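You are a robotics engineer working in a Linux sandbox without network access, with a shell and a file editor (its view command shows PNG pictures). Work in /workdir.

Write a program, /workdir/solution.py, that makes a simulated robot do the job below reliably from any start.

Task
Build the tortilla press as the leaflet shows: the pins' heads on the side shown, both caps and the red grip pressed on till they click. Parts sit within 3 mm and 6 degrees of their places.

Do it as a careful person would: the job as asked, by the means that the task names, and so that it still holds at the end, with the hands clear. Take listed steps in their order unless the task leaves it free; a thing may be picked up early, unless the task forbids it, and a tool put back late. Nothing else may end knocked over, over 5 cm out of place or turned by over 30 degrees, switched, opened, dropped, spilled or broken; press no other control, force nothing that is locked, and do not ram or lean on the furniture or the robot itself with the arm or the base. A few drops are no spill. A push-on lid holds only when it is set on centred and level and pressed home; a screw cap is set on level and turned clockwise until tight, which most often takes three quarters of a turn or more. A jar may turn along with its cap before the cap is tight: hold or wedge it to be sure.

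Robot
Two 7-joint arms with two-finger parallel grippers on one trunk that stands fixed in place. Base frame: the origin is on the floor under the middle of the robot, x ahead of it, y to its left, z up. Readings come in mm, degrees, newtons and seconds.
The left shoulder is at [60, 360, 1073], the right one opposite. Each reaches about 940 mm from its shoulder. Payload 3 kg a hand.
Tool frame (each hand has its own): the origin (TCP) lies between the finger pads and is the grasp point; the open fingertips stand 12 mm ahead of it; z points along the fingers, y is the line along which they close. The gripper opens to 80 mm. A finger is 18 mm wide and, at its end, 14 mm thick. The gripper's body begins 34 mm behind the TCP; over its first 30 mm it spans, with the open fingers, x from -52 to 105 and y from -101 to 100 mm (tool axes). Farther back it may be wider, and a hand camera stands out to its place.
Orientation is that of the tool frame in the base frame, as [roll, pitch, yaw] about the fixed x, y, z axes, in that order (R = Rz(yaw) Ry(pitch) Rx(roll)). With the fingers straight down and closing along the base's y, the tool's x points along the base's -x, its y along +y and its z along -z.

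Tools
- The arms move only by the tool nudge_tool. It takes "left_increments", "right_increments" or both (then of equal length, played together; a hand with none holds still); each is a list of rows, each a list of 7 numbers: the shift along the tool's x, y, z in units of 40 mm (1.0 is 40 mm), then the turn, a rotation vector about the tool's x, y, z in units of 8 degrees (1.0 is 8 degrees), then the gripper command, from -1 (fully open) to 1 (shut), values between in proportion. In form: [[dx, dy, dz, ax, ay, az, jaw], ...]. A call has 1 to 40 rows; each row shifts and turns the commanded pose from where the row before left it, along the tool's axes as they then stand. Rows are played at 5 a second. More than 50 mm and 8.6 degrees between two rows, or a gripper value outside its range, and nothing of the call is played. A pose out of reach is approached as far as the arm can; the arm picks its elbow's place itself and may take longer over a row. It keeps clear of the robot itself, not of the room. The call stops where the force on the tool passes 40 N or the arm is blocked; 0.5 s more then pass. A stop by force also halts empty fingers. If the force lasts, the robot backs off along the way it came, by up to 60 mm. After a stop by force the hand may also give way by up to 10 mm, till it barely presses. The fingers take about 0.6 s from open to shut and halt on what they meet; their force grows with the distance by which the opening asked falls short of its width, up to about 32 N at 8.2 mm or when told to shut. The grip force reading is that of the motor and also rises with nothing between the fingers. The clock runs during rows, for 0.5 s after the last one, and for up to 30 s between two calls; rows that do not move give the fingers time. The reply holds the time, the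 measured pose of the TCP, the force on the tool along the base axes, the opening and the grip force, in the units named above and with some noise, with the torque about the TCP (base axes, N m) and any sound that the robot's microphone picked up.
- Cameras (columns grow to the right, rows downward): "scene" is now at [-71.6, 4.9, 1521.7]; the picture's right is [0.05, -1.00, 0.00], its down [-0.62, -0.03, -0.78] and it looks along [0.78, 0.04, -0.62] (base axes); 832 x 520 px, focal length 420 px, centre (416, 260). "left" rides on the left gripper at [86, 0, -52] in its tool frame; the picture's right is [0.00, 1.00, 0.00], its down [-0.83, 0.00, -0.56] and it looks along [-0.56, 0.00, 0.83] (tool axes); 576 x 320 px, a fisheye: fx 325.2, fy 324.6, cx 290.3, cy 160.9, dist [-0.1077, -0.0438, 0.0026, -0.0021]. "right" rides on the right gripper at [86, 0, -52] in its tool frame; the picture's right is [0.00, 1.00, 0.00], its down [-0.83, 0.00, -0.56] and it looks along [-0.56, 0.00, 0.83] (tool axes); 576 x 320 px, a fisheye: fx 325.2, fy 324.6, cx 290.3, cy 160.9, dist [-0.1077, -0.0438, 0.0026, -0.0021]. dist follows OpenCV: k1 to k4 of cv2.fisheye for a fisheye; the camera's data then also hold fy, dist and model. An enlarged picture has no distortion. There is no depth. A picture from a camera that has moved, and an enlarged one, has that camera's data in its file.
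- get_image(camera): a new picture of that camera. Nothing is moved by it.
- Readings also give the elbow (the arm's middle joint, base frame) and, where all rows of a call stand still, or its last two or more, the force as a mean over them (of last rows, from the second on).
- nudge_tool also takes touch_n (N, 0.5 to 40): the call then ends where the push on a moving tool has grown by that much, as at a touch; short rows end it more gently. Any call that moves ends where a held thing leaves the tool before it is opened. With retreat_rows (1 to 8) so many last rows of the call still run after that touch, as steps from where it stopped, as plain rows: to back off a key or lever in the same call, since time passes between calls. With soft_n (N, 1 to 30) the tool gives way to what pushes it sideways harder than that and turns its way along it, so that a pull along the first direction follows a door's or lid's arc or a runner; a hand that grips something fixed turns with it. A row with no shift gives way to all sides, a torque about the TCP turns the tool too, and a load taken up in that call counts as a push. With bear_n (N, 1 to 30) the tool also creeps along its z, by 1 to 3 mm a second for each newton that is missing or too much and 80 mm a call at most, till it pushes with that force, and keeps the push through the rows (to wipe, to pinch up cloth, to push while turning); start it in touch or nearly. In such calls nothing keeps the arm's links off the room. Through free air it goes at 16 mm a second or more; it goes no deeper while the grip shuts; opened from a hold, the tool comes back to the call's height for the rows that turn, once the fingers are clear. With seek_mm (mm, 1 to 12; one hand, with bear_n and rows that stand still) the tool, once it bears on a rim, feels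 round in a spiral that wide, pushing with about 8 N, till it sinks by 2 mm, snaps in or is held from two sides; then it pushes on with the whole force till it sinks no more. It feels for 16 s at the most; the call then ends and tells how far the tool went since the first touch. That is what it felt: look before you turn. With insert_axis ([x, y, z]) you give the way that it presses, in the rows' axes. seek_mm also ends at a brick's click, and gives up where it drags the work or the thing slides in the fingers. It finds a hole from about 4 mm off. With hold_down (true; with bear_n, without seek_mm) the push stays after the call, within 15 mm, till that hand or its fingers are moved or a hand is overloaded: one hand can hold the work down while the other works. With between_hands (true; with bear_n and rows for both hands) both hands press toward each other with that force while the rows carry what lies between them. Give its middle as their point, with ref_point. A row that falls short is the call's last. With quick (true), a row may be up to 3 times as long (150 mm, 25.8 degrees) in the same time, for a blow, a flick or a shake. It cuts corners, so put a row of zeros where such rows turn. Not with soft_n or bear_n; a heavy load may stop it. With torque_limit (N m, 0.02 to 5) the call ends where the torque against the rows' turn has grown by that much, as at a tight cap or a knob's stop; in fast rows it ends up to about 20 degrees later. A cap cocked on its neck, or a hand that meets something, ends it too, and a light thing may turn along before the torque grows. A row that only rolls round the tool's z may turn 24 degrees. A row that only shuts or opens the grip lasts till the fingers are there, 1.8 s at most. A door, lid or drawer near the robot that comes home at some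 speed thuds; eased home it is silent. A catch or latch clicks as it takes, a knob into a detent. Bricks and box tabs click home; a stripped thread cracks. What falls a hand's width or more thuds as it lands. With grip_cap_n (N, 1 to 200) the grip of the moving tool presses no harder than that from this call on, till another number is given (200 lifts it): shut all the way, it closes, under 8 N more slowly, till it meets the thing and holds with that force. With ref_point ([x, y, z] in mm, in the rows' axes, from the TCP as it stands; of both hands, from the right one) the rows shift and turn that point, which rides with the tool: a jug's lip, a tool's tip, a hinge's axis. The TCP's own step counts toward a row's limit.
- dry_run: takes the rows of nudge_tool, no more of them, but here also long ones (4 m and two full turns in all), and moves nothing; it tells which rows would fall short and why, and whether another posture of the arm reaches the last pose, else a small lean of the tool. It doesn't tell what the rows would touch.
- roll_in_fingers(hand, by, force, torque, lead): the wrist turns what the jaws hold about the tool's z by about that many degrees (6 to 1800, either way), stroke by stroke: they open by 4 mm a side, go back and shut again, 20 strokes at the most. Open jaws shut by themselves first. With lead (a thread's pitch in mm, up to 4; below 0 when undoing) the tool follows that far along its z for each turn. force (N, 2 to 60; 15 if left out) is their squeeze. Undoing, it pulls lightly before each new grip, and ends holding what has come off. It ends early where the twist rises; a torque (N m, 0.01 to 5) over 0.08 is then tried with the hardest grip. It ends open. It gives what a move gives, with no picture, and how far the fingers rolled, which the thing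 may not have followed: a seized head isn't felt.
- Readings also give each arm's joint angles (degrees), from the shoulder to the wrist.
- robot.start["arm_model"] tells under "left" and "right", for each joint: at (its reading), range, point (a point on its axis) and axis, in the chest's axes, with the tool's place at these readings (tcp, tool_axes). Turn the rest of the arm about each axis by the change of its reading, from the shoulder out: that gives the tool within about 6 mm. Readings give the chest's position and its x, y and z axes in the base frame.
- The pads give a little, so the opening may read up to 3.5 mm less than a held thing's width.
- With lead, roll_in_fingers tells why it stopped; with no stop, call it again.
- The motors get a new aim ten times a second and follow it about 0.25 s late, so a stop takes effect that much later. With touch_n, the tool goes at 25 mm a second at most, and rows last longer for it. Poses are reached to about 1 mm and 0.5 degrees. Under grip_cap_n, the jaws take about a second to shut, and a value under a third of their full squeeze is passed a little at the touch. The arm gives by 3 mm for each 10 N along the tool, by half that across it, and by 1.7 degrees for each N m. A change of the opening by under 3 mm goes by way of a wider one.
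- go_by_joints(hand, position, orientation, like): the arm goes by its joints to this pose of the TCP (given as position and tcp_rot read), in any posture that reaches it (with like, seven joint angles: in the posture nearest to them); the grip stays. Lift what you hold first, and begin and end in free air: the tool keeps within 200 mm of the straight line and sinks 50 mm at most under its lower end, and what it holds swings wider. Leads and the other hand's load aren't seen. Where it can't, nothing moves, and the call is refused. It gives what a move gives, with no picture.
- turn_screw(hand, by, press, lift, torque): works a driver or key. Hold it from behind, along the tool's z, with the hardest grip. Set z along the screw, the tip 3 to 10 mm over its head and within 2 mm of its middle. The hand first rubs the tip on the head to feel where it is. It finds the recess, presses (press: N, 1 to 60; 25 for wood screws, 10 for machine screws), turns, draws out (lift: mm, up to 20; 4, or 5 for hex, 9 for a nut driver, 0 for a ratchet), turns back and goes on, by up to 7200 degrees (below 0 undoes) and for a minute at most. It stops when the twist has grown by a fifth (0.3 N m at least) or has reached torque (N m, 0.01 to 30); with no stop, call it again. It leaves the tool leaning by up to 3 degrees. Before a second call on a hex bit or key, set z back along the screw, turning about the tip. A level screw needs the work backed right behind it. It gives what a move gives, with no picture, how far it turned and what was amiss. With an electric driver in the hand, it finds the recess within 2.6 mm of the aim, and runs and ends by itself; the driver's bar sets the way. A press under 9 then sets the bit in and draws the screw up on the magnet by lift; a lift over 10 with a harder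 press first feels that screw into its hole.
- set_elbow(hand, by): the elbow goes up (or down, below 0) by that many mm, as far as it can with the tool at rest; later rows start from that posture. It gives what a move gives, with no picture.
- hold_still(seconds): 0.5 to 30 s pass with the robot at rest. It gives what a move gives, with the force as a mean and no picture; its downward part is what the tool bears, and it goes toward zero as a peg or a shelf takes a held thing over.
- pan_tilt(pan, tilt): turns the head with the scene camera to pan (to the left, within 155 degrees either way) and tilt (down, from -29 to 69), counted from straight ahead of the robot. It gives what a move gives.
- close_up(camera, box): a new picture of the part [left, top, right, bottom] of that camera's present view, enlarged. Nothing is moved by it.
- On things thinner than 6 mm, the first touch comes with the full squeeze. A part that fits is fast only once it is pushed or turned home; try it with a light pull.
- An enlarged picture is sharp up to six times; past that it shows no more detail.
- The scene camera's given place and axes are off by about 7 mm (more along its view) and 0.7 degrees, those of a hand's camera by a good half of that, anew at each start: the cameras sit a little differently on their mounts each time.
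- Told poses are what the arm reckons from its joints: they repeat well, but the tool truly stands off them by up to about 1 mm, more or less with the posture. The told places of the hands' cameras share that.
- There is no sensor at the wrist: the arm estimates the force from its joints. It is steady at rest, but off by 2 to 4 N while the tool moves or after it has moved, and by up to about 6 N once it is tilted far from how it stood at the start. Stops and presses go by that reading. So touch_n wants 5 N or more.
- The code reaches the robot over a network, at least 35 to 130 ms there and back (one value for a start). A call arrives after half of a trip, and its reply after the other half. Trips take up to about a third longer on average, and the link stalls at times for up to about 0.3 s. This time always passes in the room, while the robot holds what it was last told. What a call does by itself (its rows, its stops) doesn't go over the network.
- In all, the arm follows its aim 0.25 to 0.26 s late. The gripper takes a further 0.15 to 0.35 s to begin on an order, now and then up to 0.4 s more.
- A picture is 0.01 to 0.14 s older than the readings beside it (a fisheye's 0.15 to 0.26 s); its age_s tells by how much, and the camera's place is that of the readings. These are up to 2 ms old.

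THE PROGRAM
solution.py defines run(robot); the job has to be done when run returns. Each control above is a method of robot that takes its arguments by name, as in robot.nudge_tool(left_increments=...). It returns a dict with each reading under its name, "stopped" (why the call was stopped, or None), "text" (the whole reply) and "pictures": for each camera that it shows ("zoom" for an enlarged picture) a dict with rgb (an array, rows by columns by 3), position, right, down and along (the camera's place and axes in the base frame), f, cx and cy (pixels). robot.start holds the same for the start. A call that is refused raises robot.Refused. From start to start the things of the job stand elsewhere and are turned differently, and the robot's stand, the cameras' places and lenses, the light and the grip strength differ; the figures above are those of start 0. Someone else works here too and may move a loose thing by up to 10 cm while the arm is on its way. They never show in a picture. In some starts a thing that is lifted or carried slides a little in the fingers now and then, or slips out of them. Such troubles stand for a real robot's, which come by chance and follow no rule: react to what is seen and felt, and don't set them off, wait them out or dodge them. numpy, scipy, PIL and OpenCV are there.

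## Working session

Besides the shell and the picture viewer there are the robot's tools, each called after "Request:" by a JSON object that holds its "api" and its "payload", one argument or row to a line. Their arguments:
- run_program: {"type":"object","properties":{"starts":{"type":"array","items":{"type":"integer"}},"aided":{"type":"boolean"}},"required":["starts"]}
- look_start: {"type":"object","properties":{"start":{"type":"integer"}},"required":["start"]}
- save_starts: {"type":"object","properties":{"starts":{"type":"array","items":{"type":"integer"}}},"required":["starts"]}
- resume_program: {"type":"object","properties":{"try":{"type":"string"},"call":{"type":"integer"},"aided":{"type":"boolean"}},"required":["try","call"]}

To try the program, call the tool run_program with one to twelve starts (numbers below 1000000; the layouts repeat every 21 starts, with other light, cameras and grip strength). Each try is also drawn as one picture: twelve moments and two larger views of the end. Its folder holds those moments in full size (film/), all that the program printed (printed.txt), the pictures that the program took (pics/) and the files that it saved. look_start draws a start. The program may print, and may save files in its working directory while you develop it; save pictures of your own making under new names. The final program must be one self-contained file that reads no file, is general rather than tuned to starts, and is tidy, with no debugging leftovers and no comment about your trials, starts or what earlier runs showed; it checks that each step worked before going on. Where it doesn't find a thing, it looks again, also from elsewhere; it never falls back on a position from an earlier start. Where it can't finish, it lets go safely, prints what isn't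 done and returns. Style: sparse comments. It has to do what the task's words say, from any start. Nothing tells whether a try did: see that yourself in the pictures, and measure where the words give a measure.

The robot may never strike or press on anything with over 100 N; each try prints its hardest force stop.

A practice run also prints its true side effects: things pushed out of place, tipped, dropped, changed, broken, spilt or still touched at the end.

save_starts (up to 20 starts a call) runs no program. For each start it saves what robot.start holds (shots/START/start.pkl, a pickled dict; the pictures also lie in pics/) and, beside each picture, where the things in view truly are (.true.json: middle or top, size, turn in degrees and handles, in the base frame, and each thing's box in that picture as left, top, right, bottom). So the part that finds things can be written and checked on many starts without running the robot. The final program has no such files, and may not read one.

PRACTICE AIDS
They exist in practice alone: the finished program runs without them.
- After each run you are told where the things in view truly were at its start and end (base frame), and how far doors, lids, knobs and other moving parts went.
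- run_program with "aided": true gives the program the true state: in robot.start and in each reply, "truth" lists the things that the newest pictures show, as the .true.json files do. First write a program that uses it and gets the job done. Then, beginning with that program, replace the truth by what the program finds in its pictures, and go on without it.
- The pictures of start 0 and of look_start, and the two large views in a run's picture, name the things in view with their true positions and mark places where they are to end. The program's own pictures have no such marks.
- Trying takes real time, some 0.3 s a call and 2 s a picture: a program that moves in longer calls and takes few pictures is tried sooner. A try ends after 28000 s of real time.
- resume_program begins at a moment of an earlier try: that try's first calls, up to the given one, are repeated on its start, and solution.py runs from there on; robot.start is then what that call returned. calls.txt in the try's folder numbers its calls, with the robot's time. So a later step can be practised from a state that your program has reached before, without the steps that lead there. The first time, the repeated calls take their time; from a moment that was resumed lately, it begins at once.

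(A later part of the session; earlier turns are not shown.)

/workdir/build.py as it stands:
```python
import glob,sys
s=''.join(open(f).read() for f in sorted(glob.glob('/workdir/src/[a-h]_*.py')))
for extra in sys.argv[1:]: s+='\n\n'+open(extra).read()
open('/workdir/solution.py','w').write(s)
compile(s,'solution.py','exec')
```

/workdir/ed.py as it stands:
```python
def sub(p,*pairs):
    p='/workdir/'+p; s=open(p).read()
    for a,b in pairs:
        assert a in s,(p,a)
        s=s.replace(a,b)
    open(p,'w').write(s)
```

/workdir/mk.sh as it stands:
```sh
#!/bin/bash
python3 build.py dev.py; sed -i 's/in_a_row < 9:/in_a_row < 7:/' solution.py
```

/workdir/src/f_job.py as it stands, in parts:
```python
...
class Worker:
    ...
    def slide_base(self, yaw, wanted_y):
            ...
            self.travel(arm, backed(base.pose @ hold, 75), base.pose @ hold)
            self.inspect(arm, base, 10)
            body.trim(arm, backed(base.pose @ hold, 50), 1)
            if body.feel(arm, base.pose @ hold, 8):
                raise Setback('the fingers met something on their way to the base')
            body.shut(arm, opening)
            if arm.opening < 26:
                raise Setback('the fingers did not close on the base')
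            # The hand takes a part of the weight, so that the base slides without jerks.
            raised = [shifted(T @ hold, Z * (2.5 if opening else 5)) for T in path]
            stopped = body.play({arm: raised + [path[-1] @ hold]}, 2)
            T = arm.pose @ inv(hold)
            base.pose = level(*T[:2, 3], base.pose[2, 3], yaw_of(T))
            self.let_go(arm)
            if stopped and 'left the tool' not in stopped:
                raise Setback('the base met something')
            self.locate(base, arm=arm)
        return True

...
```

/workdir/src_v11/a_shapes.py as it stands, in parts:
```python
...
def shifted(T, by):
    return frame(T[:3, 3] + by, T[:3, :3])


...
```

```bash
cd /workdir && cat src/f_job.py | sed -n 326,686p
```

```text
    def make_room(self, thing):
        """Draws the rest nearer for a pin that is too far, or slides the base away from a part that is too near it."""
        (_, y, z), yaw = thing.pose[:3, 3], yaw_of(self.base.pose)
        if thing in self.room.on_rest() and not self.rest_drawn:
            self.draw_rest(self.right)
        elif abs(y - self.base.pose[1, 3]) < 185 and z < self.room.top + 32:
            if self.slide_base(yaw - wrap(yaw, 180), y + (200 if y < self.base.pose[1, 3] else -235)):
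                self.review()

    def draw_out(self, options):
        """Draws a part that is boxed in into the open, with the shut fingers pressed on its top."""
        body, plan, thing = self.body, self.plan, options[0][1]

        def fetchable():
            return any(plan.grasp(*option) or any(plan.relay(giver, *option) is not None for giver in body.arms)
                       for option in options if option[1] is thing)

        for arm, hold, shift in plan.tugs(body.arms, thing, fetchable):
            self.park(body.other(arm))
            arm.asked = 80
            self.travel(arm, backed(thing.pose @ hold, 70), thing.pose @ hold)
            self.inspect(arm, thing, 14)
            body.set_jaws(arm, 0)
            top = frame((thing.pose @ hold)[:3, 3], arm.pose[:3, :3])
            body.trim(arm, shifted(top, Z * 12), 1)
            body.feel(arm, shifted(top, -Z * 4), 5, 1)
            body.play({arm: arm.leg(arm.pose, shifted(arm.pose, shift), 4)}, bear_n=6)
            body.go(arm, backed(arm.pose, 50))
            thing.pose = shifted(thing.pose, shift)
            self.locate(thing, arm=arm)
            break

    def draw_rest(self, arm):
        """The rest is no part of the press, so it is moved once only, and by less than 5 cm."""
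        rest, pins = self.room.rest, self.room.on_rest()
        if self.seize(arm, rest, bool):
            self.rest_drawn, start = True, arm.pose
            self.body.feel(arm, shifted(start, unit((arm.hubs[0] - rest.pose[:3, 3]) * [1, 1, 0]) * 41), 12, 4)
            for thing in (rest, *pins):
                thing.pose = shifted(thing.pose, (arm.pose - start)[:3, 3] * [1, 1, 0])
            self.let_go(arm)

    def footing(self, seat):
        """The pose of the base as the part that this seat is on has it."""
        if seat not in UNDER:
            return self.base.pose
        T = self.fitted[UNDER[seat]].pose
        flips = [np.eye(3)] + FLIPS.get(UNDER[seat], [])
        return max((T @ frame(R=flip) @ inv(SEATS[UNDER[seat]][0]) for flip in flips), key=lambda T: T[2, 2])

    def sight(self, arm, seat):
        """Measures the held part against the press, from the hand and from the head."""
        thing, base = arm.load, self.base
        home = base.pose @ SEATS[seat][0]
        around = np.vstack([apply(thing.pose, thing.shape.corners), cube(home[:3, 3], 60)])
        near = self.body.shoot(arm, around)
        seen = thing.kind != 'plate' and self.refit(near, base, BASE_PLAY)
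        if seat in UNDER and not self.refit(near, self.fitted[UNDER[seat]], (0.7, 1.5, 0.3, 0.1, 0.1, 0.8)):
            self.measure(near, self.fitted[UNDER[seat]], UNDER[seat])
        far = self.body.shoot_scene(np.vstack([around, apply(base.pose, base.shape.corners)]))
        T, support = fit([far], base.shape, base.pose, (3, 3, 0.3, 0.1, 0.1, 0.2), 3, far.pose[:3, :3],
                         cover=self.room.cover(base))
        shots = [near]
        if near.f <= 450:
            shots.insert(0, self.body.shoot(arm, apply(thing.pose, thing.shape.corners * 1.3), 300))
        if support > 0.5 and apart(T, base.pose)[0] < 7:
            far.pose = base.pose @ inv(T) @ far.pose
            shots += [far] if thing.kind != 'cap' else []
        elif not seen:
            raise Setback('the base is not where it was')
        if not self.look_in_hand(arm, shots):
            raise Setback(f'the {thing.kind} is not seen in the hand')

    def aim(self, arm, seat):
        """The pose of the hand when the part that it holds is home."""
        tool = self.plan.seating(arm, arm.load, arm.load.local, arm.width, seat, self.footing(seat))
        if tool is None:
            raise Setback(f'the {arm.load.kind} is held badly')
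        return shifted(tool, self.base.pose[:3, 0] * AIM_OFF.get(seat, 0))

    def line_up(self, arm, seat):
        """Brings the held part in line with its seat; gives the hand's pose at home and the way in."""
        _, way, distance = SEATS[seat]
        for look in range(5):
            self.check_load(arm)
            tool, inward = self.aim(arm, seat), self.footing(seat)[:3, :3] @ way
            staged = shifted(tool, -inward * (distance + (0 if look else 8)))
            error = (staged - arm.pose)[:3, 3]
            settled = look and norm(np.cross(error, inward)) < 1.5 and apart(staged, arm.pose)[1] < 1
            if look == 0 or apart(staged, arm.pose)[1] > 20:
                self.travel(arm, staged, tool)
            else:
                self.body.trim(arm, staged)
            if settled or look == 4:
                return tool, inward
            self.sight(arm, seat)

    def slide_in(self, arm, seat, depth, enough, helper=None):
        """Slides the held part to a depth from home; where it catches, it is drawn back and tried a little aside."""
        post = helper and helper.pose
        for offset in ((0, 0), (0, 0), (0, 1.4), (0, -1.4), (1.3, 0), (-1.3, 0), (0, 2.8), (0, -2.8)):
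            tool, inward = self.line_up(arm, seat)
            start = arm.pose
            tool = shifted(tool, offset[0] * tool[:3, 1] + offset[1] * np.cross(inward, tool[:3, 1]))
            if any(offset):
                self.body.trim(arm, shifted(tool, -inward * SEATS[seat][2]))
            self.body.feel(arm, shifted(tool, inward * depth), 8, 1.5)
            if seat == 'plate' and -36 < (arm.pose - tool)[:3, 3] @ inward < enough:
                self.body.feel(arm, shifted(tool, inward * depth), 11, 1.5)  # It rubs between the posts.
            self.check_load(arm)
            yielded = (helper.pose - post)[:3, 3] @ inward if helper else 0
            if (arm.pose - tool)[:3, 3] @ inward - yielded > enough:
                return tool, inward
            self.body.go(arm, start, 5)
            if yielded > 1:
                self.body.feel(helper, post, 6, 0.7)
        if seat == 'high pin':
            self.fitted.pop('lever').attach(None)
        raise Setback(f'the {seat} does not go in')

    def press(self, arm, seat, helper=None):
        """Pushes the held part on, against the other hand if there is one, till it clicks."""
        body, clicks, post = self.body, self.body.clicks, helper and helper.pose
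        tool, inward = self.slide_in(arm, seat, -3, -5.5, helper)
        idle = arm.force
        if body.clicks == clicks:
            body.feel(arm, shifted(tool, inward), 7, 0.5)
        for _ in range(24):
            self.check_load(arm)
            beyond, push = (arm.pose - tool)[:3, 3] @ inward, (idle - arm.force) @ inward
            if body.clicks > clicks or beyond > 6 or push > 25:
                break
            steps = {arm: [shifted(arm.pose, inward * 0.7)]}
            if helper:
                lag = 0.7 if push > helper.force @ inward + 6 else np.clip((helper.pose - post)[:3, 3] @ inward, 0, 1)
                steps[helper] = [shifted(helper.pose, -inward * lag)]
            if body.play(steps):
                break
        eased = np.clip((idle - arm.force) @ inward * 0.15, 0, 3)
        body.play({hand: [shifted(hand.pose, inward * by)] for hand, by in ((arm, -eased), (helper, eased)) if hand})
        if body.clicks <= clicks:
            body.feel(arm, shifted(tool, -inward * SEATS[seat][2]), 20, 3)
            raise Setback(f'the {seat} did not click')

    def straighten(self, arm, seat):
        """Brings the plate or the lever into line with the base, by the held part that is on it."""
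        home, under, hinge = SEATS[seat][0], self.fitted[UNDER[seat]], HINGES[UNDER[seat]]
        ways, play = (X + Y, 1.3) if seat == 'block' else (Y, 0)

        def offset():
            return (inv(self.base.pose) @ arm.load.pose - home)[:3, 3] * ways

        before, height = offset(), arm.pose[2, 3] + 0.6
        for goal in (-unit(before) * play, 0) if norm(before) > 0.7 else ():
            for _ in range(3):
                miss = self.base.pose[:3, :3] @ (goal - offset())
                target = shifted(arm.pose, miss + Z * (height - arm.pose[2, 3]))
                if norm(miss) < 0.4 or self.body.feel(arm, target, 8, 0.7):
                    break
        under.local = turned(under.local, Z * np.degrees((offset() - before)[1] / (home[0, 3] - hinge[0])), hinge)

    def correct(self, seat):
        """Takes hold of the block or the grip again while it is seen to sit too far aside."""
        thing = self.fitted[seat]

        def usable(grasp):
            return abs(grasp.tool[:3, 1] @ self.base.pose[:3, 1]) > 0.9

        for _ in range(2):
            aside = norm(self.error(thing, seat)[0] * (X + Y if seat == 'block' else Y))
            arm = aside > 1.9 and next((a for a in self.body.arms if self.plan.grasp(a, thing, usable)), None)
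            if not arm or not self.take(arm, thing, usable):
                break
            self.straighten(arm, seat)
            self.leave(arm, seat)
            if seat == 'block' and 'lever' in self.fitted:
                self.review()

    def butt_lever(self, arm):
        """Brings the lever's hole in line with the posts' by touching the stop behind them."""
        along, aimed = self.base.pose[:3, 0], shifted(arm.pose, -self.base.pose[:3, 0] * AIM_OFF['lever'])
        touched = self.body.feel(arm, shifted(aimed, along * 6 + Z * 0.5), 6, 0.6)
        self.body.go(arm, shifted(arm.pose, -along * 1.8) if touched else aimed)
        arm.load.pose = shifted(arm.load.pose, along * (SEATS['lever'][0] - inv(self.base.pose) @ arm.load.pose)[0, 3])

    def measure(self, shot, thing, seat):
        """Finds a part on the press; tells whether it is seen in its seat. A pin may stand out, a hinged part swing."""
        shape, (home, way, _), believed = thing.shape, SEATS[seat], thing.local
        guesses, shifts = [believed, frame(home[:3, 3], believed[:3, :3])], np.zeros((1, 3))
        if shape.period:
            guesses = [T @ frame(R=rot(X * shape.period * k / 3)) for T in guesses for k in range(3)]
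            shifts = np.outer(np.arange(-30 if thing.kind == 'pin' else -6, 7, 1.2), self.base.pose[:3, :3] @ way)
        elif seat in HINGES:
            guesses = [turned(believed, Z * a, HINGES[seat]) for a in spread(6, 0.3)]
        guesses = [self.base.pose @ T for T in guesses]
        (_, thing.pose), = search(shot, shape, guesses, shifts, 1.2, self.room.cover(thing), 1)
        spin = 10 * abs(way) if shape.period else np.zeros(3)
        seen = self.refit(shot, thing, (2, 3, 0.5, *(1.5 + spin)), 3)
        offset, angle = self.error(thing, seat, apply(inv(home), HINGES[seat]) if seat in HINGES else None)
        if not seen or norm(np.cross(offset, way) if thing.kind == 'pin' else offset) > 4 or angle > 5:
            thing.local = believed
            return False
        if not shape.period:
            upright = turned(thing.local, swing(thing.local[:3, 2], np.sign(thing.local[2, 2]) * Z))
            thing.local = frame((*upright[:2, 3], home[2, 3]), upright[:3, :3])
        return True

    def error(self, thing, seat, point=None):
        """How a part's middle, or another point of it, lies from its place, and how far the part is turned."""
        home, T = SEATS[seat][0], thing.local
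        offset = apply(T - home, thing.shape.centre if point is None else point)
        if thing.shape.period:
            return offset, norm(swing(T[:3, 0], home[:3, 0]))
        return offset, min(apart(T @ frame(R=flip), home)[1] for flip in [np.eye(3)] + FLIPS.get(thing.kind, []))

    def leave(self, arm, seat):
        """Lets go of a part and looks whether it is in its seat, if need be also from higher up."""
        thing, clicks = arm.load, self.body.clicks
        self.let_go(arm, self.base, 130 if thing.shape.radius > 100 else 70)
        for look in range(2):
            if look:
                self.locate(self.base, arm=arm)
            pose, corners = thing.pose, thing.shape.corners
            shot = self.body.shoot(arm, apply(pose, corners * 1.2 + np.sign(corners) * 25))
            self.refit(shot, self.base, BASE_PLAY)
            thing.pose = pose
            if seen := self.measure(shot, thing, seat):
                break
        if self.body.clicks < clicks or not (seen or seat in PRESSED):
            self.fitted.pop(seat, None)
            thing.attach(None)
            raise Setback(f'the {seat} is not in its place')
        self.fitted[seat] = thing

    def bring_base_round(self, first):
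        """The base is to stand in reach, with its low posts toward the robot and room for a hand beside the lever."""
        room, (x, y), yaw = self.room, self.base.pose[:2, 3], yaw_of(self.base.pose)
        if first or abs(x - room.front - BERTH) > 30 or abs(yaw) > 14 or not -140 < y < 215:
            beside = [t.pose[1, 3] + 192 for t in room.known() if t.kind in ('lever', 'grip') and t.carrier is None]
            if not self.slide_base(0, min(max([0, *beside]), 175)) and abs(yaw_of(self.base.pose)) > 25:
                raise Setback('there is no way to turn the base')

    def fit_plate(self):
        plate, yaw = self.room.plate, yaw_of(self.base.pose)
        usable = self.plan.good_for(self.left, plate, 'plate')
        if plate.local is not None and not (self.room.is_propped(plate, plate.pose)
                                            or self.plan.grasp(self.left, plate, usable)):
            self.slide_base(yaw - wrap(yaw, 180), self.base.pose[1, 3])
        self.pinpoint_base()
        self.fit_loose([self.left, self.right], 'plate')

    def fit_loose(self, arms, seat):
        arm = self.fetch(arms, seat)
        self.slide_in(arm, seat, *{'pin': (-2.5, -7), 'plate': (1.5, -6)}.get(arm.load.kind, (1.5, -2.5)))
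        if seat in UNDER:
            self.straighten(arm, seat)
        if seat == 'lever':
            self.butt_lever(arm)
        self.leave(arm, seat)
        if seat == 'block':
            self.correct(seat)

    def back_pin(self, arm, seat):
        """Pushes a pin home with the shut fingers of a hand and keeps them there."""
        body, pin = self.body, self.fitted[seat]
        out = Y * (12 + max(0, -self.error(pin, seat)[0][1]))
        head = apply(SEATS[seat][0], X * -48.5)
        holds = [frame(head - R @ (-8, 0, 11), R) for R in (pointing(-90, 30, lean) for lean in (15, 25, 5, 35))]
        hold = next((h for h in holds if self.plan.fits(arm, self.base.pose @ shifted(h, -out), [0])), None)
        if hold is None:
            raise Setback('the head of the pin is out of reach')
        arm.asked = 80
        self.travel(arm, backed(self.base.pose @ shifted(hold, -out), 60))
        self.refit(body.shoot(arm, cube(apply(self.base.pose, head), 70)), self.base, (2, 2, 0.6, 0.1, 0.1, 0.5))
        body.set_jaws(arm, 0)
        before = self.base.pose @ shifted(hold, -out)
        body.trim(arm, backed(before, 25))
        if body.feel(arm, before, 8, 2):
            raise Setback('the fingers met something on their way to the pin')
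        body.feel(arm, self.base.pose @ shifted(hold, Y), 6, 0.7)
        if (inv(self.base.pose) @ arm.pose - hold)[1, 3] < -7:
            raise Setback('the pin does not go home')
        pin.local = shifted(pin.local, -Y * self.error(pin, seat)[0][1])

    def fit_cap(self, seat):
        arm, helper, across = self.fetch([self.left], seat), self.right, self.base.pose[:3, 1]
        self.travel(arm, shifted(self.aim(arm, seat), across * 50))
        self.back_pin(helper, seat.replace('cap', 'pin'))
        self.press(arm, seat, helper)
        self.body.go(helper, backed(shifted(helper.pose, -across * 8), 40), 6)
        self.park(helper)
        self.leave(arm, seat)

    def fit_grip(self):
        self.correct('block')
        arm = self.fetch([self.right, self.left], 'grip')
        self.press(arm, 'grip')
        # Pressing has driven the lever to the end of its play.
        self.body.go(arm, shifted(arm.pose, -self.base.pose[:3, 0] * 1.2))
        self.straighten(arm, 'grip')
        self.leave(arm, 'grip')
        self.correct('grip')

    def step(self, seat):
        if seat == 'plate':
            return self.fit_plate()
        self.bring_base_round(seat == 'low pin')
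        if seat in UNDER:
            self.review()
        if seat == 'grip':
            return self.fit_grip()
        if seat.endswith('cap'):
            return self.fit_cap(seat)
        self.fit_loose([self.left, self.right] if seat == 'block' else [self.right, self.left], seat)

    def review(self):
        """Looks over the press; a loose part that has left its seat counts as not fitted."""
        shot = self.locate(self.base)
        seen = [seat for seat, thing in self.fitted.items() if self.measure(shot, thing, seat)]
        last = next(reversed(self.fitted), 'grip')
        if last not in seen and last not in PRESSED:
            self.fitted.pop(last).attach(None)
            raise Setback(f'the {last} has left its place')
        return seen

    def build(self):
        setbacks = in_a_row = 0
        while len(self.fitted) < len(SEATS) and setbacks < 40 and in_a_row < 9:
            try:
                if not self.ready:
                    self.first_look(setbacks)
                elif in_a_row:
                    self.free_hands()
                    self.overview()
                    if self.fitted:
                        self.review()
                self.step(next(seat for seat in SEATS if seat not in self.fitted))
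                in_a_row = 0
            except Exception as setback:
                print(f'Setback: {setback}.')
                setbacks, in_a_row = setbacks + 1, in_a_row + 1
            self.plan.caution = np.clip(3 - in_a_row, 0, 2)
        self.finish()

    def sits_true(self, seat):
        """Whether a part is within the tolerance. A pin or a cap can only be off along its axis."""
        offset, angle = self.error(self.fitted[seat], seat)
        return norm(offset * (Y if seat.endswith(('pin', 'cap')) else 1)) <= TOLERANCE[0] and angle <= TOLERANCE[1]

    def finish(self):
        undone = [seat for seat in SEATS if seat not in self.fitted]
        with contextlib.suppress(Setback):
            undone = undone or [seat for seat in self.review() if not self.sits_true(seat)]
        if self.ready:
            self.free_hands()
        print(f'Not in place: {", ".join(undone)}.' if undone else 'The press is built.')


def run(robot):
    Builder(robot).build()
```

```bash
cd /workdir && cat src/d_arm.py
```

```text
# ---------------------------------------------------------------- the arms and cameras

MOUNT = frame((86.1, 0, -51.6), rot(Y * -34.208) @ rot(Z * 90))
DOWN = np.diag([1.0, -1, -1])


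def hull_points(x0, x1, y0, y1, z0, z1, step, padding):
    points = grid(*[np.linspace(a, b, int(np.ceil((b - a) / step)) + 1) for a, b in ((x0, x1), (y0, y1), (z0, z1))])
    points = points[((points == points.min(0)) | (points == points.max(0))).any(1)]
    return np.c_[points, np.full(len(points), padding)]


# Boxes round the hand in the tool frame, each with a spacing for points on it and the room that these are to keep.
HAND_BOXES = [(-22, 22, -101, 101, -60, -34, 9, 2), (-32, 32, -101, 101, -100, -60, 16, 4),
              (-52, -30, -17, 17, -90, -34, 9, 2), (74, 111, -14, 14, -85, -48, 9, 4),
              (32, 74, -9, 9, -110, -68, 12, 3), (-50, 50, -50, 50, -280, -100, 30, 8)]
FINGER_BOXES = [(-9, 9, 0, 14, -6, 9, 4, 0.7), (-6, 6, 0, 13, 11, 12, 4, 0.7),
                (-10, 10, 10, 21, -14, -13, 5, 1), (-10, 10, 13, 27, -33, -21, 6, 1)]
PALM, FINGER = (np.vstack([hull_points(*box) for box in boxes]) for boxes in (HAND_BOXES, FINGER_BOXES))
HAND, KNUCKLE = (Shape([Solid(rect(*box[:4]), 2, *box[4:6]) for box in HAND_BOXES[:n]], step=50) for n in (6, 1))


def hand_points(opening):
    finger = FINGER + [0, opening / 2, 0, 0]
    return np.vstack([PALM, finger, finger * [1, -1, 1, 1]])


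def pointing(heading, tilt=0, lean=0):
    """Fingers down with the camera toward a heading; tilt lowers the camera, lean turns about the heading."""
    return rot(Z * heading) @ rot(X * lean) @ rot(Y * tilt) @ DOWN


HEAD_POSES = [(7, 36), (0, 40), (13, 33)]
PARKING = {1: frame((400, 480, 1270), pointing(130)), -1: frame((400, -275, 1270), pointing(230))}


class Arm:
    """One arm: its readings, its kinematics and its camera."""

    def __init__(self, side, start):
        self.side, self.sign = side, 1 if side == 'left' else -1
        model, chest = start['arm_model'][side], frame(start['chest position'], np.array(start['chest axes']).T)
        self.zero, self.limits = np.array(model['at']), np.array(model['range'])
        self.hubs, self.axes = apply(chest, model['point']), unit(np.array(model['axis']) @ chest[:3, :3].T)
        self.tool = chest @ frame(model['tcp'], Rotation.from_matrix(np.array(model['tool_axes']).T).as_matrix())
        self.roll_sense = np.sign(self.axes[6] @ self.tool[:3, 2])
        self.lens = start['pictures'][side]
        self.mount, self.grey = MOUNT, grey_of(self.lens['rgb'])
        self.size = np.array(self.lens['rgb'].shape[1::-1])
        self.asked, self.load, self.width = 80, None, None
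        self.read(start)

    def read(self, reply):
        def value(name):
            return np.array(reply[f'{self.side}_{name}'], float)
        self.pose = frame(value('position'), Rotation.from_euler('xyz', value('tcp_rot'), degrees=True).as_matrix())
        self.joints, self.force = value('joint angles'), value('contact_force')
        self.opening = float(value('gripper_width'))

    def forward(self, joints):
        turns = rot(self.axes * (joints - self.zero)[:, None])
        R, p, axes, hubs = np.eye(3), np.zeros(3), np.zeros((7, 3)), np.zeros((7, 3))
        for i in range(7):
            axes[i], hubs[i] = R @ self.axes[i], R @ self.hubs[i] + p
            R = R @ turns[i]
            p = hubs[i] - R @ self.hubs[i]
        return frame(p, R) @ self.tool, axes, hubs

    def correction(self, joints, goal, swivel=None):
        """The least change of the joints toward a pose, and how far off it is; swivel is for the third joint."""
        T, axes, hubs = self.forward(joints)
        pull, twist = (0, 0) if swivel is None else (50, np.radians(swivel - joints[2]))
        error = np.r_[goal[:3, 3] - T[:3, 3], 200 * np.radians(turn_of(goal @ inv(T))), pull * twist]
        J = np.vstack([np.cross(axes, T[:3, 3] - hubs).T, 200 * axes.T, pull * np.eye(7)[2]])
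        step = np.degrees(np.linalg.solve(J.T @ J + 20 * np.eye(7), J.T @ error))
        return step * min(1, 25 / (abs(step).max() + 1e-9)), norm(error)

    def spare(self, joints):
        return np.minimum(joints - self.limits[:, 0], self.limits[:, 1] - joints).min()

    def posture(self, goal, inward=0):
        """Joint angles for a pose, with the elbow up or swung inward by some degrees; None if it is out of reach."""
        out = goal[:3, 3] - self.hubs[0]
        if norm(out) > 920:
            return None
        joints = np.array([-self.sign * np.degrees(np.arctan2(out[1], out[0])), 25, 0, 80, 0, 90, 0])
        joints[6] = self.roll_sense * turn_of(inv(self.forward(joints)[0]) @ goal)[2]
        for _ in range(16):
            step, error = self.correction(joints, goal, -inward)
            if error < 1:
                joints[6] = wrap(joints[6] - self.limits[6].mean()) + self.limits[6].mean()
                return joints if self.spare(joints) > 9 and joints[3] > 36 else None
            joints = joints + step
            joints[3] = max(joints[3], 30)
        return None

    def track(self, joints, path):
        """The postures that the arm takes along a path."""
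        postures = []
        for T in path:
            for _ in range(3):
                joints = joints + self.correction(joints, T)[0]
            postures.append(joints)
        return postures

    def elbow(self, joints):
        return self.forward(joints)[2][3]

    def links(self, joints):
        """Balls round the elbow and the forearm."""
        _, axes, hubs = self.forward(joints)
        along = hubs[4] + np.outer(np.linspace(0, 1, 6), axes[4] * (axes[4] @ (hubs[3] - hubs[4])))
        return np.c_[np.vstack([along, hubs[3] + 55 * axes[3], hubs[3] - 55 * axes[3]]), np.full(8, 60)]

    def leg(self, start, end, stride, like=None):
        """Poses along a straight line; a long roll goes the way round that the wrist allows in the end posture."""
        tip = swing(start[:3, 2], end[:3, 2])
        roll = turn_of(start[:3, :3].T @ rot(-tip) @ end[:3, :3])[2]
        like = self.posture(end) if like is None and abs(roll) > 20 else like
        if like is not None:
            a = self.posture(start) if apart(start, self.pose)[1] > 5 else None
            wanted = self.roll_sense * (like - (self.joints if a is None else a))[6]
            roll = wanted + wrap(roll - wanted)
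        shift = end[:3, 3] - start[:3, 3]
        n = int(max(1, np.ceil(max(norm(shift) / stride, np.hypot(norm(tip), roll) / 7))))
        shares = np.cumsum([0.4] + [1] * n + [0.4]) / (n + 0.8) if n > 2 else np.arange(1, n + 1) / n
        return [frame(start[:3, 3] + s * shift, rot(s * tip) @ start[:3, :3] @ rot(Z * s * roll)) for s in shares]

    def rows(self, poses):
        steps = [inv(a) @ b for a, b in zip([self.pose] + poses, poses)]
        return [[*map(float, s[:3, 3] / 40), *map(float, turn_of(s) / 8), 1 - self.asked / 40] for s in steps]

    def pixels(self, points):
        """Where points lie in the fisheye picture."""
        lens, q = self.lens, apply(inv(self.pose @ self.mount), points)
        angle = np.minimum(np.arctan2(norm(q[:, :2], axis=1), q[:, 2]), 1.1)
        radius = angle * (1 + sum(k * angle ** (2 * i + 2) for i, k in enumerate(lens['dist'])))
        return unit(q[:, :2]) * radius[:, None] * [lens['f'], lens['fy']] + [lens['cx'], lens['cy']]

    def sees(self, point):
        return np.all(abs(self.pixels([point]) - self.size / 2) < self.size / 2)

    def box(self, points, widest):
        """The part of the picture that holds these points."""
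        pixels = self.pixels(points)
        lo, hi = np.clip(pixels.min(0) - 6, 0, self.size), np.clip(pixels.max(0) + 6, 0, self.size)
        half = np.minimum(np.clip((hi - lo).max(), 90, widest), self.size) / 2
        middle = np.clip((lo + hi) / 2, half, self.size - half)
        return [int(v) for v in np.r_[middle - half, middle + half]]


class Body:
    """The calls to the robot."""

    def __init__(self, robot):
        self.robot = robot
        self.left, self.right = self.arms = [Arm(side, robot.start) for side in ('left', 'right')]
        self.scene, self.scene_error, self.clicks = robot.start['pictures']['scene'], np.eye(4), 0

    def other(self, arm):
        return self.left if arm is self.right else self.right

    def call(self, name, **arguments):
        try:
            reply = getattr(self.robot, name)(**arguments)
        except self.robot.Refused as refusal:
            raise Setback(f'{name} was refused: {refusal}') from None
        if 'left_position' in reply:
            for arm in self.arms:
                arm.read(reply)
        heard = reply['text'].partition('heard:')[2].partition('\n')[0]
        self.clicks += ('snap' in heard or 'click' in heard) - ('pop' in heard)
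        return reply

    def play(self, paths, pause=0, **options):
        """Plays a path for each arm given; tells why it was stopped, if it was."""
        length = max(map(len, paths.values())) + pause
        rows = {arm: arm.rows(path + (path[-1:] or [arm.pose]) * (length - len(path))) for arm, path in paths.items()}
        for first in range(0, length, 40):
            chunk = {f'{arm.side}_increments': rows[arm][first:first + 40] for arm in rows}
            if stopped := self.call('nudge_tool', **chunk, **options)['stopped']:
                return stopped
        return None

    def follow(self, arm, path):
        stopped = self.play({arm: path}, 1)
        distance, angle = apart(arm.pose, path[-1])
        if stopped or distance > 12 or angle > 4:
            raise Setback(f'the {arm.side} hand did not get to its place ({stopped})')

    def go(self, arm, goal, stride=25):
        self.follow(arm, arm.leg(arm.pose, goal, stride))

    def trim(self, arm, goal, within=0.6):
        for _ in range(3):
            if np.all(np.array(apart(arm.pose, goal)) < (within, 0.7 * within)):
                break
            self.go(arm, goal, 10)

    def feel(self, arm, goal, force=8, stride=5):
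        """Goes straight toward a pose and stops at a touch; tells whether it touched."""
        return bool(self.play({arm: arm.leg(arm.pose, goal, stride)}, touch_n=force))

    def swing_elbow(self, arm, joints):
        """Takes another posture with the hand in the same pose, if there is a way."""
        turn = Rotation.from_matrix(arm.pose[:3, :3]).as_euler('xyz', degrees=True)
        with contextlib.suppress(Setback):
            self.call('go_by_joints', hand=arm.side, position=arm.pose[:3, 3].tolist(), orientation=turn.tolist(),
                      like=joints.tolist())

    def set_jaws(self, arm, opening):
        arm.asked = float(opening)
        self.play({arm: []}, 3)

    def shut(self, arm, opening=0):
        """Closes the fingers gently, then squeezes."""
        arm.asked = float(opening)
        self.play({arm: []}, 1, grip_cap_n=12)
        self.play({arm: []}, 3, grip_cap_n=200)

    def zoom(self, camera, box):
        return self.call('close_up', camera=camera, box=box)['pictures']['zoom']

    def shoot(self, arm, points, widest=np.inf):
        picture = self.zoom(arm.side, arm.box(points, widest))
        return Shot(picture['rgb'], picture['f'], (picture['cx'] - 0.5, picture['cy'] - 0.5), arm.pose @ arm.mount,
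                    arm.grey, [(finger_shape(arm.opening), arm.pose), (KNUCKLE, arm.pose)])

    def shoot_scene(self, points):
        whole, size = self.scene, np.array(self.scene['rgb'].shape[1::-1])
        q = apply(inv(camera_pose(whole) @ self.scene_error), points)
        pixels = whole['f'] * q[:, :2] / q[:, 2:] + [whole['cx'], whole['cy']]
        half = size * np.clip(((np.ptp(pixels, axis=0) + 8) / size).max(), 1 / 6, 1) / 2
        middle = np.clip((pixels.min(0) + pixels.max(0)) / 2, half, size - half)
        picture = self.zoom('scene', [int(v) for v in np.r_[middle - half, middle + half]])
        hands = [(shape, arm.pose) for arm in self.arms for shape in (HAND, finger_shape(arm.opening))]
        return Shot(picture['rgb'], picture['f'], (picture['cx'] - 0.5, picture['cy'] - 0.5),
                    camera_pose(picture) @ self.scene_error, grey_of(whole['rgb']), hands)

    def calibrate(self, arm):
        """Finds how the camera sits on the hand from where it sees the finger pads."""
        best = 0
        for opening in (80, 68, 56):
            if opening != arm.asked:
                self.set_jaws(arm, opening)
            fingers = finger_shape(arm.opening)
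            shot = self.shoot(arm, apply(arm.pose, grid([-14, 14], [-1, 1], [-6, 12]) * [1, arm.opening / 2 + 22, 1]))
            shot.pose, shot.screen = MOUNT, []
            (_, T), = search(shot, fingers, [np.eye(4)], grid(*[spread(11, 1)] * 3), 1)
            T, support = fit([shot], fingers, T, (4, 4, 4, 0.4, 0.3, 0.4), 1, prior=np.eye(4))
            if support > best:
                best, arm.mount = support, inv(T) @ MOUNT
            if best > 0.75:
                break

    def panorama(self, ahead):
        """The scene picture with enlarged tiles set in along the counter."""
        self.scene = whole = self.call('get_image', camera='scene')['pictures']['scene']
        height, width = whole['rgb'].shape[:2]
        rgb = cv2.resize(whole['rgb'], None, fx=3, fy=3, interpolation=cv2.INTER_CUBIC).astype(np.float32)
        f, centre, pose = 3 * whole['f'], 3 * np.array([whole['cx'], whole['cy']]) - 0.5, camera_pose(whole)
        for left, y in ((24, 650), (264, 100), (504, -400)):
            q = apply(inv(pose), [ahead, y, COUNTER_HEIGHT + 20])
            top = int(np.clip(whole['cy'] + whole['f'] * q[1] / q[2] - 85, 0, height - 170))
            tile = self.zoom('scene', [left, top, left + 272, top + 170])
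            scale = f / tile['f']
            warp = np.c_[scale * np.eye(2), centre - scale * (np.array([tile['cx'], tile['cy']]) - 0.5)]
            fade = np.pad(np.ones(np.array(tile['rgb'].shape[:2]) - 40, np.float32), 20, 'linear_ramp')
            fade, tile = (cv2.warpAffine(image, warp, (3 * width, 3 * height)) for image in (fade, tile['rgb']))
            gain = np.median((rgb[fade > 0.99][::9] + 1) / (tile[fade > 0.99][::9] + 1.0), 0)
            rgb += fade[..., None] * (tile * gain.astype(np.float32) - rgb)
        return Shot(np.clip(rgb, 0, 255).astype(np.uint8), f, centre, pose @ self.scene_error, grey_of(whole['rgb']))
```

```bash
cd /workdir && grep -n "def slides" -A75 src/e_plan.py | cut -d- -f2- | cut -c1-130; cat hook.py; cat fk.sh
```

```text
363:    def slides(self, yaw, wanted_y):
        """Free ways to slide the base to the front of the counter and turn it to a yaw, the best first.

        A long turn is a stroke of its own, made on the spot where there is most room for it.
        """
        start = self.room.base.pose
        (x, y, z), now = start[:3, 3], yaw_of(start)
        front, by = self.room.front + BERTH, wrap(yaw - now + 90) - 90
        margin = min(8, self.slide_gap([start]) - 2)

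        def line(*stops):
            return [level(*(a[:2] + (b[:2] - a[:2]) * s), z, a[2] + (b[2] - a[2]) * s)
                    for a, b in zip(np.array(stops), np.array(stops)[1:])
                    for s in np.linspace(0, 1, int(max(norm(b[:2] - a[:2]) / 5, abs(b[2] - a[2]) / 2)) + 2)[1:]]

        def tightness(hub):
            gap = self.slide_gap([level(*hub, z, now + a) for a in np.linspace(0, by, 25)])
            return abs(hub[1] - y) / 50 - min(gap, 20) - 0.8 * hub[0]

        if abs(by) > LONG_TURN:
            hubs = sorted(grid(front + np.array([5, -3]), y + spread(100, 5)), key=tightness)[:8]
            routes = [[(*hub, now + np.sign(by) * LONG_TURN), (*hub, now + by)]
                      for hub in hubs[:3] if norm(hub - (x, y)) < 15]
            routes += [[*via, (*hub, now)] for hub in hubs for via in ([], [(hub[0], y, now)])]
        else:
            ends = sorted(wanted_y + spread(130, 10), key=lambda v: abs(v - wanted_y - 1))
            routes = ([*via, (front, end, now + by)] for end in ends if self.slide_gap([level(front, end, z, yaw)]) > 12
                      for via in ([], [(front, y, now + by)], [(x, end, now + by)]))
        paths = (line((x, y, now), *route) for route in routes)
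        return (path for path in paths if self.slide_gap(path[::3]) > margin)

    def base_holds(self, path):
        """Holds on the posts or on what is pinned to them, each with an opening and the part of a path it suits."""
        base = self.room.base
        turns = np.cumsum(wrap(np.diff([yaw_of(T) for T in [base.pose] + path])))
        pins = sum(t.kind == 'pin' and t.carrier is base for t in self.room.things)
        points = sorted([(-109.2, 0, 64), (105.2, 0, 82)], key=lambda p: apply(base.pose, p)[0])
        points += ([], [(-11, 0, 68)], [(40, 0, 97), (-50, 0, 97)])[pins]
        if abs(turns[-1]) > LONG_TURN:
            # A plain grip slips in a long turn. Set aslant, the fingers take the tall posts like a spanner.
            for heading in (180, 0):
                yield frame((105.2, 0, 82), pointing(heading - 51.5 * np.sign(turns[-1]))), 53, path
        for tilt, point, heading in itertools.product((0, 18), points, (180, 0)):
            yield frame(point, pointing(heading, tilt)), 0, path[:(abs(turns) <= LONG_TURN).sum()]

    def drag(self, arms, whole):
        """The hand, hold and opening that take the base farthest along a path, and that part of the path."""
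        base, best = self.room.base, (None, None, None, [])
        riders = [base] + [t for t in self.room.things if t.carrier is base]
        arms = sorted(arms, key=lambda a: norm(a.hubs[0] - whole[len(whole) // 2][:3, 3]))
        for (hold, opening, path), arm in itertools.product(self.base_holds(whole), arms):
            tool = base.pose @ hold
            if len(path) > len(best[3]) and self.fits(arm, tool, [80, 68 if opening else 80]) \
                    and self.fits(arm, backed(tool, 75), [80]):
                count, roll = 0, arm.posture(tool)[6]
                for index in [*range(4, len(path) - 1, 5), len(path) - 1]:
                    tool = path[index] @ hold
                    if not self.fits(arm, tool, [80], riders) or not self.reaches(arm, backed(tool, 50)):
                        break
                    roll, before = arm.posture(tool)[6], roll
                    if abs(roll - before) > 90:
                        break
                    count = index + 1
                if count > len(best[3]):
                    best = arm, hold, opening, path[:count]
        return best
_pl = Body.play
def pl(self, paths, pause=0, **o):
    if traceback.extract_stack()[-2].name == 'slide_base' and pause == 2:
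        (arm, path), = paths.items()
        say('DRAG', len(path), arm.pose[:3, 3], arm.force, arm.opening)
        for i in range(0, len(path), 4):
            s = _pl(self, {arm: path[i:i + 4]}, 0)
            want = path[min(i + 3, len(path) - 1)]
            say('DRAG', i, arm.pose[:3, 3], 'lag', (want - arm.pose)[:3, 3], turn_of(want @ inv(arm.pose)), 'F', arm.force, 'M', DEV['reply'][arm.side + '_moment'], arm.opening, s or '')
            if s: return s
        return None
    return _pl(self, paths, pause, **o)
Body.play = pl
_sb2 = Builder.fit_loose
def fl2(self, arms, seat):
    if seat == 'low pin': raise KeyboardInterrupt
    return _sb2(self, arms, seat)
Builder.fit_loose = fl2
#!/bin/bash
(python3 fake.py $1 0 1 2 3 4 5 6 7 8 9 > /tmp/fa.txt 2>&1 & python3 fake.py $1 10 11 12 13 14 15 16 17 18 19 > /tmp/fb.txt 2>&1; wait; cat /tmp/fa.txt /tmp/fb.txt | cut -c1-${2:-220} | awk '{k=$4; c[k]++; if ($1!="BAD" || c[k]%4==1) print}')
```

```bash
cd /workdir && python3 - <<'E'
from ed import sub
sub('src/f_job.py',("""            # The hand takes a part of the weight, so that the base slides without jerks.
            raised = [shifted(T @ hold, Z * (2.5 if opening else 5)) for T in path]
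""","""            # The hand first takes a part of the weight, so that the base slides without jerks.
            raised = [shifted(T @ hold, Z * (2.5 if opening else 5)) for T in [base.pose] * 3 + path]
"""))
E
mv hook.py hook_drag.py; printf '\n\n' > dev.cfg; ./mk.sh; time ./fk.sh -b
```

```text
0 ok ['grip'] rows 2156 calls 197 cpu 13 front 502.0 gap/spare/j4 [62. 21. 50.] swings 4
1 ok ['grip'] rows 1969 calls 190 cpu 18 front 498.0 gap/spare/j4 [69. 12. 47.] swings 1
2 ok ['grip'] rows 2024 calls 184 cpu 32 front 502.0 gap/spare/j4 [15. 21. 43.] swings 2
3 ok ['grip'] rows 1943 calls 174 cpu 19 front 504.0 gap/spare/j4 [20.  7. 39.] swings 3
4 ok ['grip'] rows 1859 calls 175 cpu 11 front 548.0 gap/spare/j4 [27.  9. 45.] swings 6
5 ok ['grip'] rows 1729 calls 162 cpu 8 front 500.0 gap/spare/j4 [16. 34. 54.] swings 4
6 ok ['grip'] rows 2199 calls 197 cpu 16 front 496.0 gap/spare/j4 [62. 10. 49.] swings 3
7 ok ['grip'] rows 1924 calls 174 cpu 10 front 502.0 gap/spare/j4 [28. 22. 48.] swings 4
8 ok ['grip'] rows 2088 calls 192 cpu 17 front 550.0 gap/spare/j4 [42. 13. 41.] swings 3
9 ok ['grip'] rows 2130 calls 188 cpu 14 front 508.0 gap/spare/j4 [29. 17. 54.] swings 4
10 ok ['grip'] rows 1815 calls 175 cpu 13 front 504.0 gap/spare/j4 [15. 13. 57.] swings 2
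11 ok ['grip'] rows 2256 calls 203 cpu 34 front 506.0 gap/spare/j4 [14.  6. 49.] swings 4
12 ok ['grip'] rows 2083 calls 205 cpu 69 front 500.0 gap/spare/j4 [18. 24. 40.] swings 13
13 ok ['grip'] rows 2008 calls 186 cpu 14 front 602.0 gap/spare/j4 [44.  9. 43.] swings 1
14 ok ['grip'] rows 2000 calls 173 cpu 11 front 508.0 gap/spare/j4 [33. 22. 46.] swings 1
15 ok ['grip'] rows 1883 calls 175 cpu 10 front 502.0 gap/spare/j4 [33. 14. 53.] swings 3
16 ok ['grip'] rows 1849 calls 176 cpu 14 front 508.0 gap/spare/j4 [68. 22. 50.] swings 2
17 ok ['grip'] rows 1922 calls 184 cpu 21 front 496.0 gap/spare/j4 [16. 20. 41.] swings 14
18 ok ['grip'] rows 1970 calls 177 cpu 13 front 502.0 gap/spare/j4 [32.  8. 36.] swings 1
19 ok ['grip'] rows 1999 calls 189 cpu 23 front 502.0 gap/spare/j4 [28. 14. 48.] swings 6
real	3m41.512s
user	6m17.027s
sys	0m0.311s
```

```bash
cd /workdir && python3 build.py && awk 'length>120' solution.py | wc -l && wc -l solution.py && cp solution.py sol_clean_056.py && cp -r src src_v12 && python3 -m pyflakes solution.py 2>&1 | head; grep -n "open(\|pickle\|truth\|DEV\|say(" solution.py | head
```

```text
0
2188 solution.py
python3.13: No module named pyflakes
```

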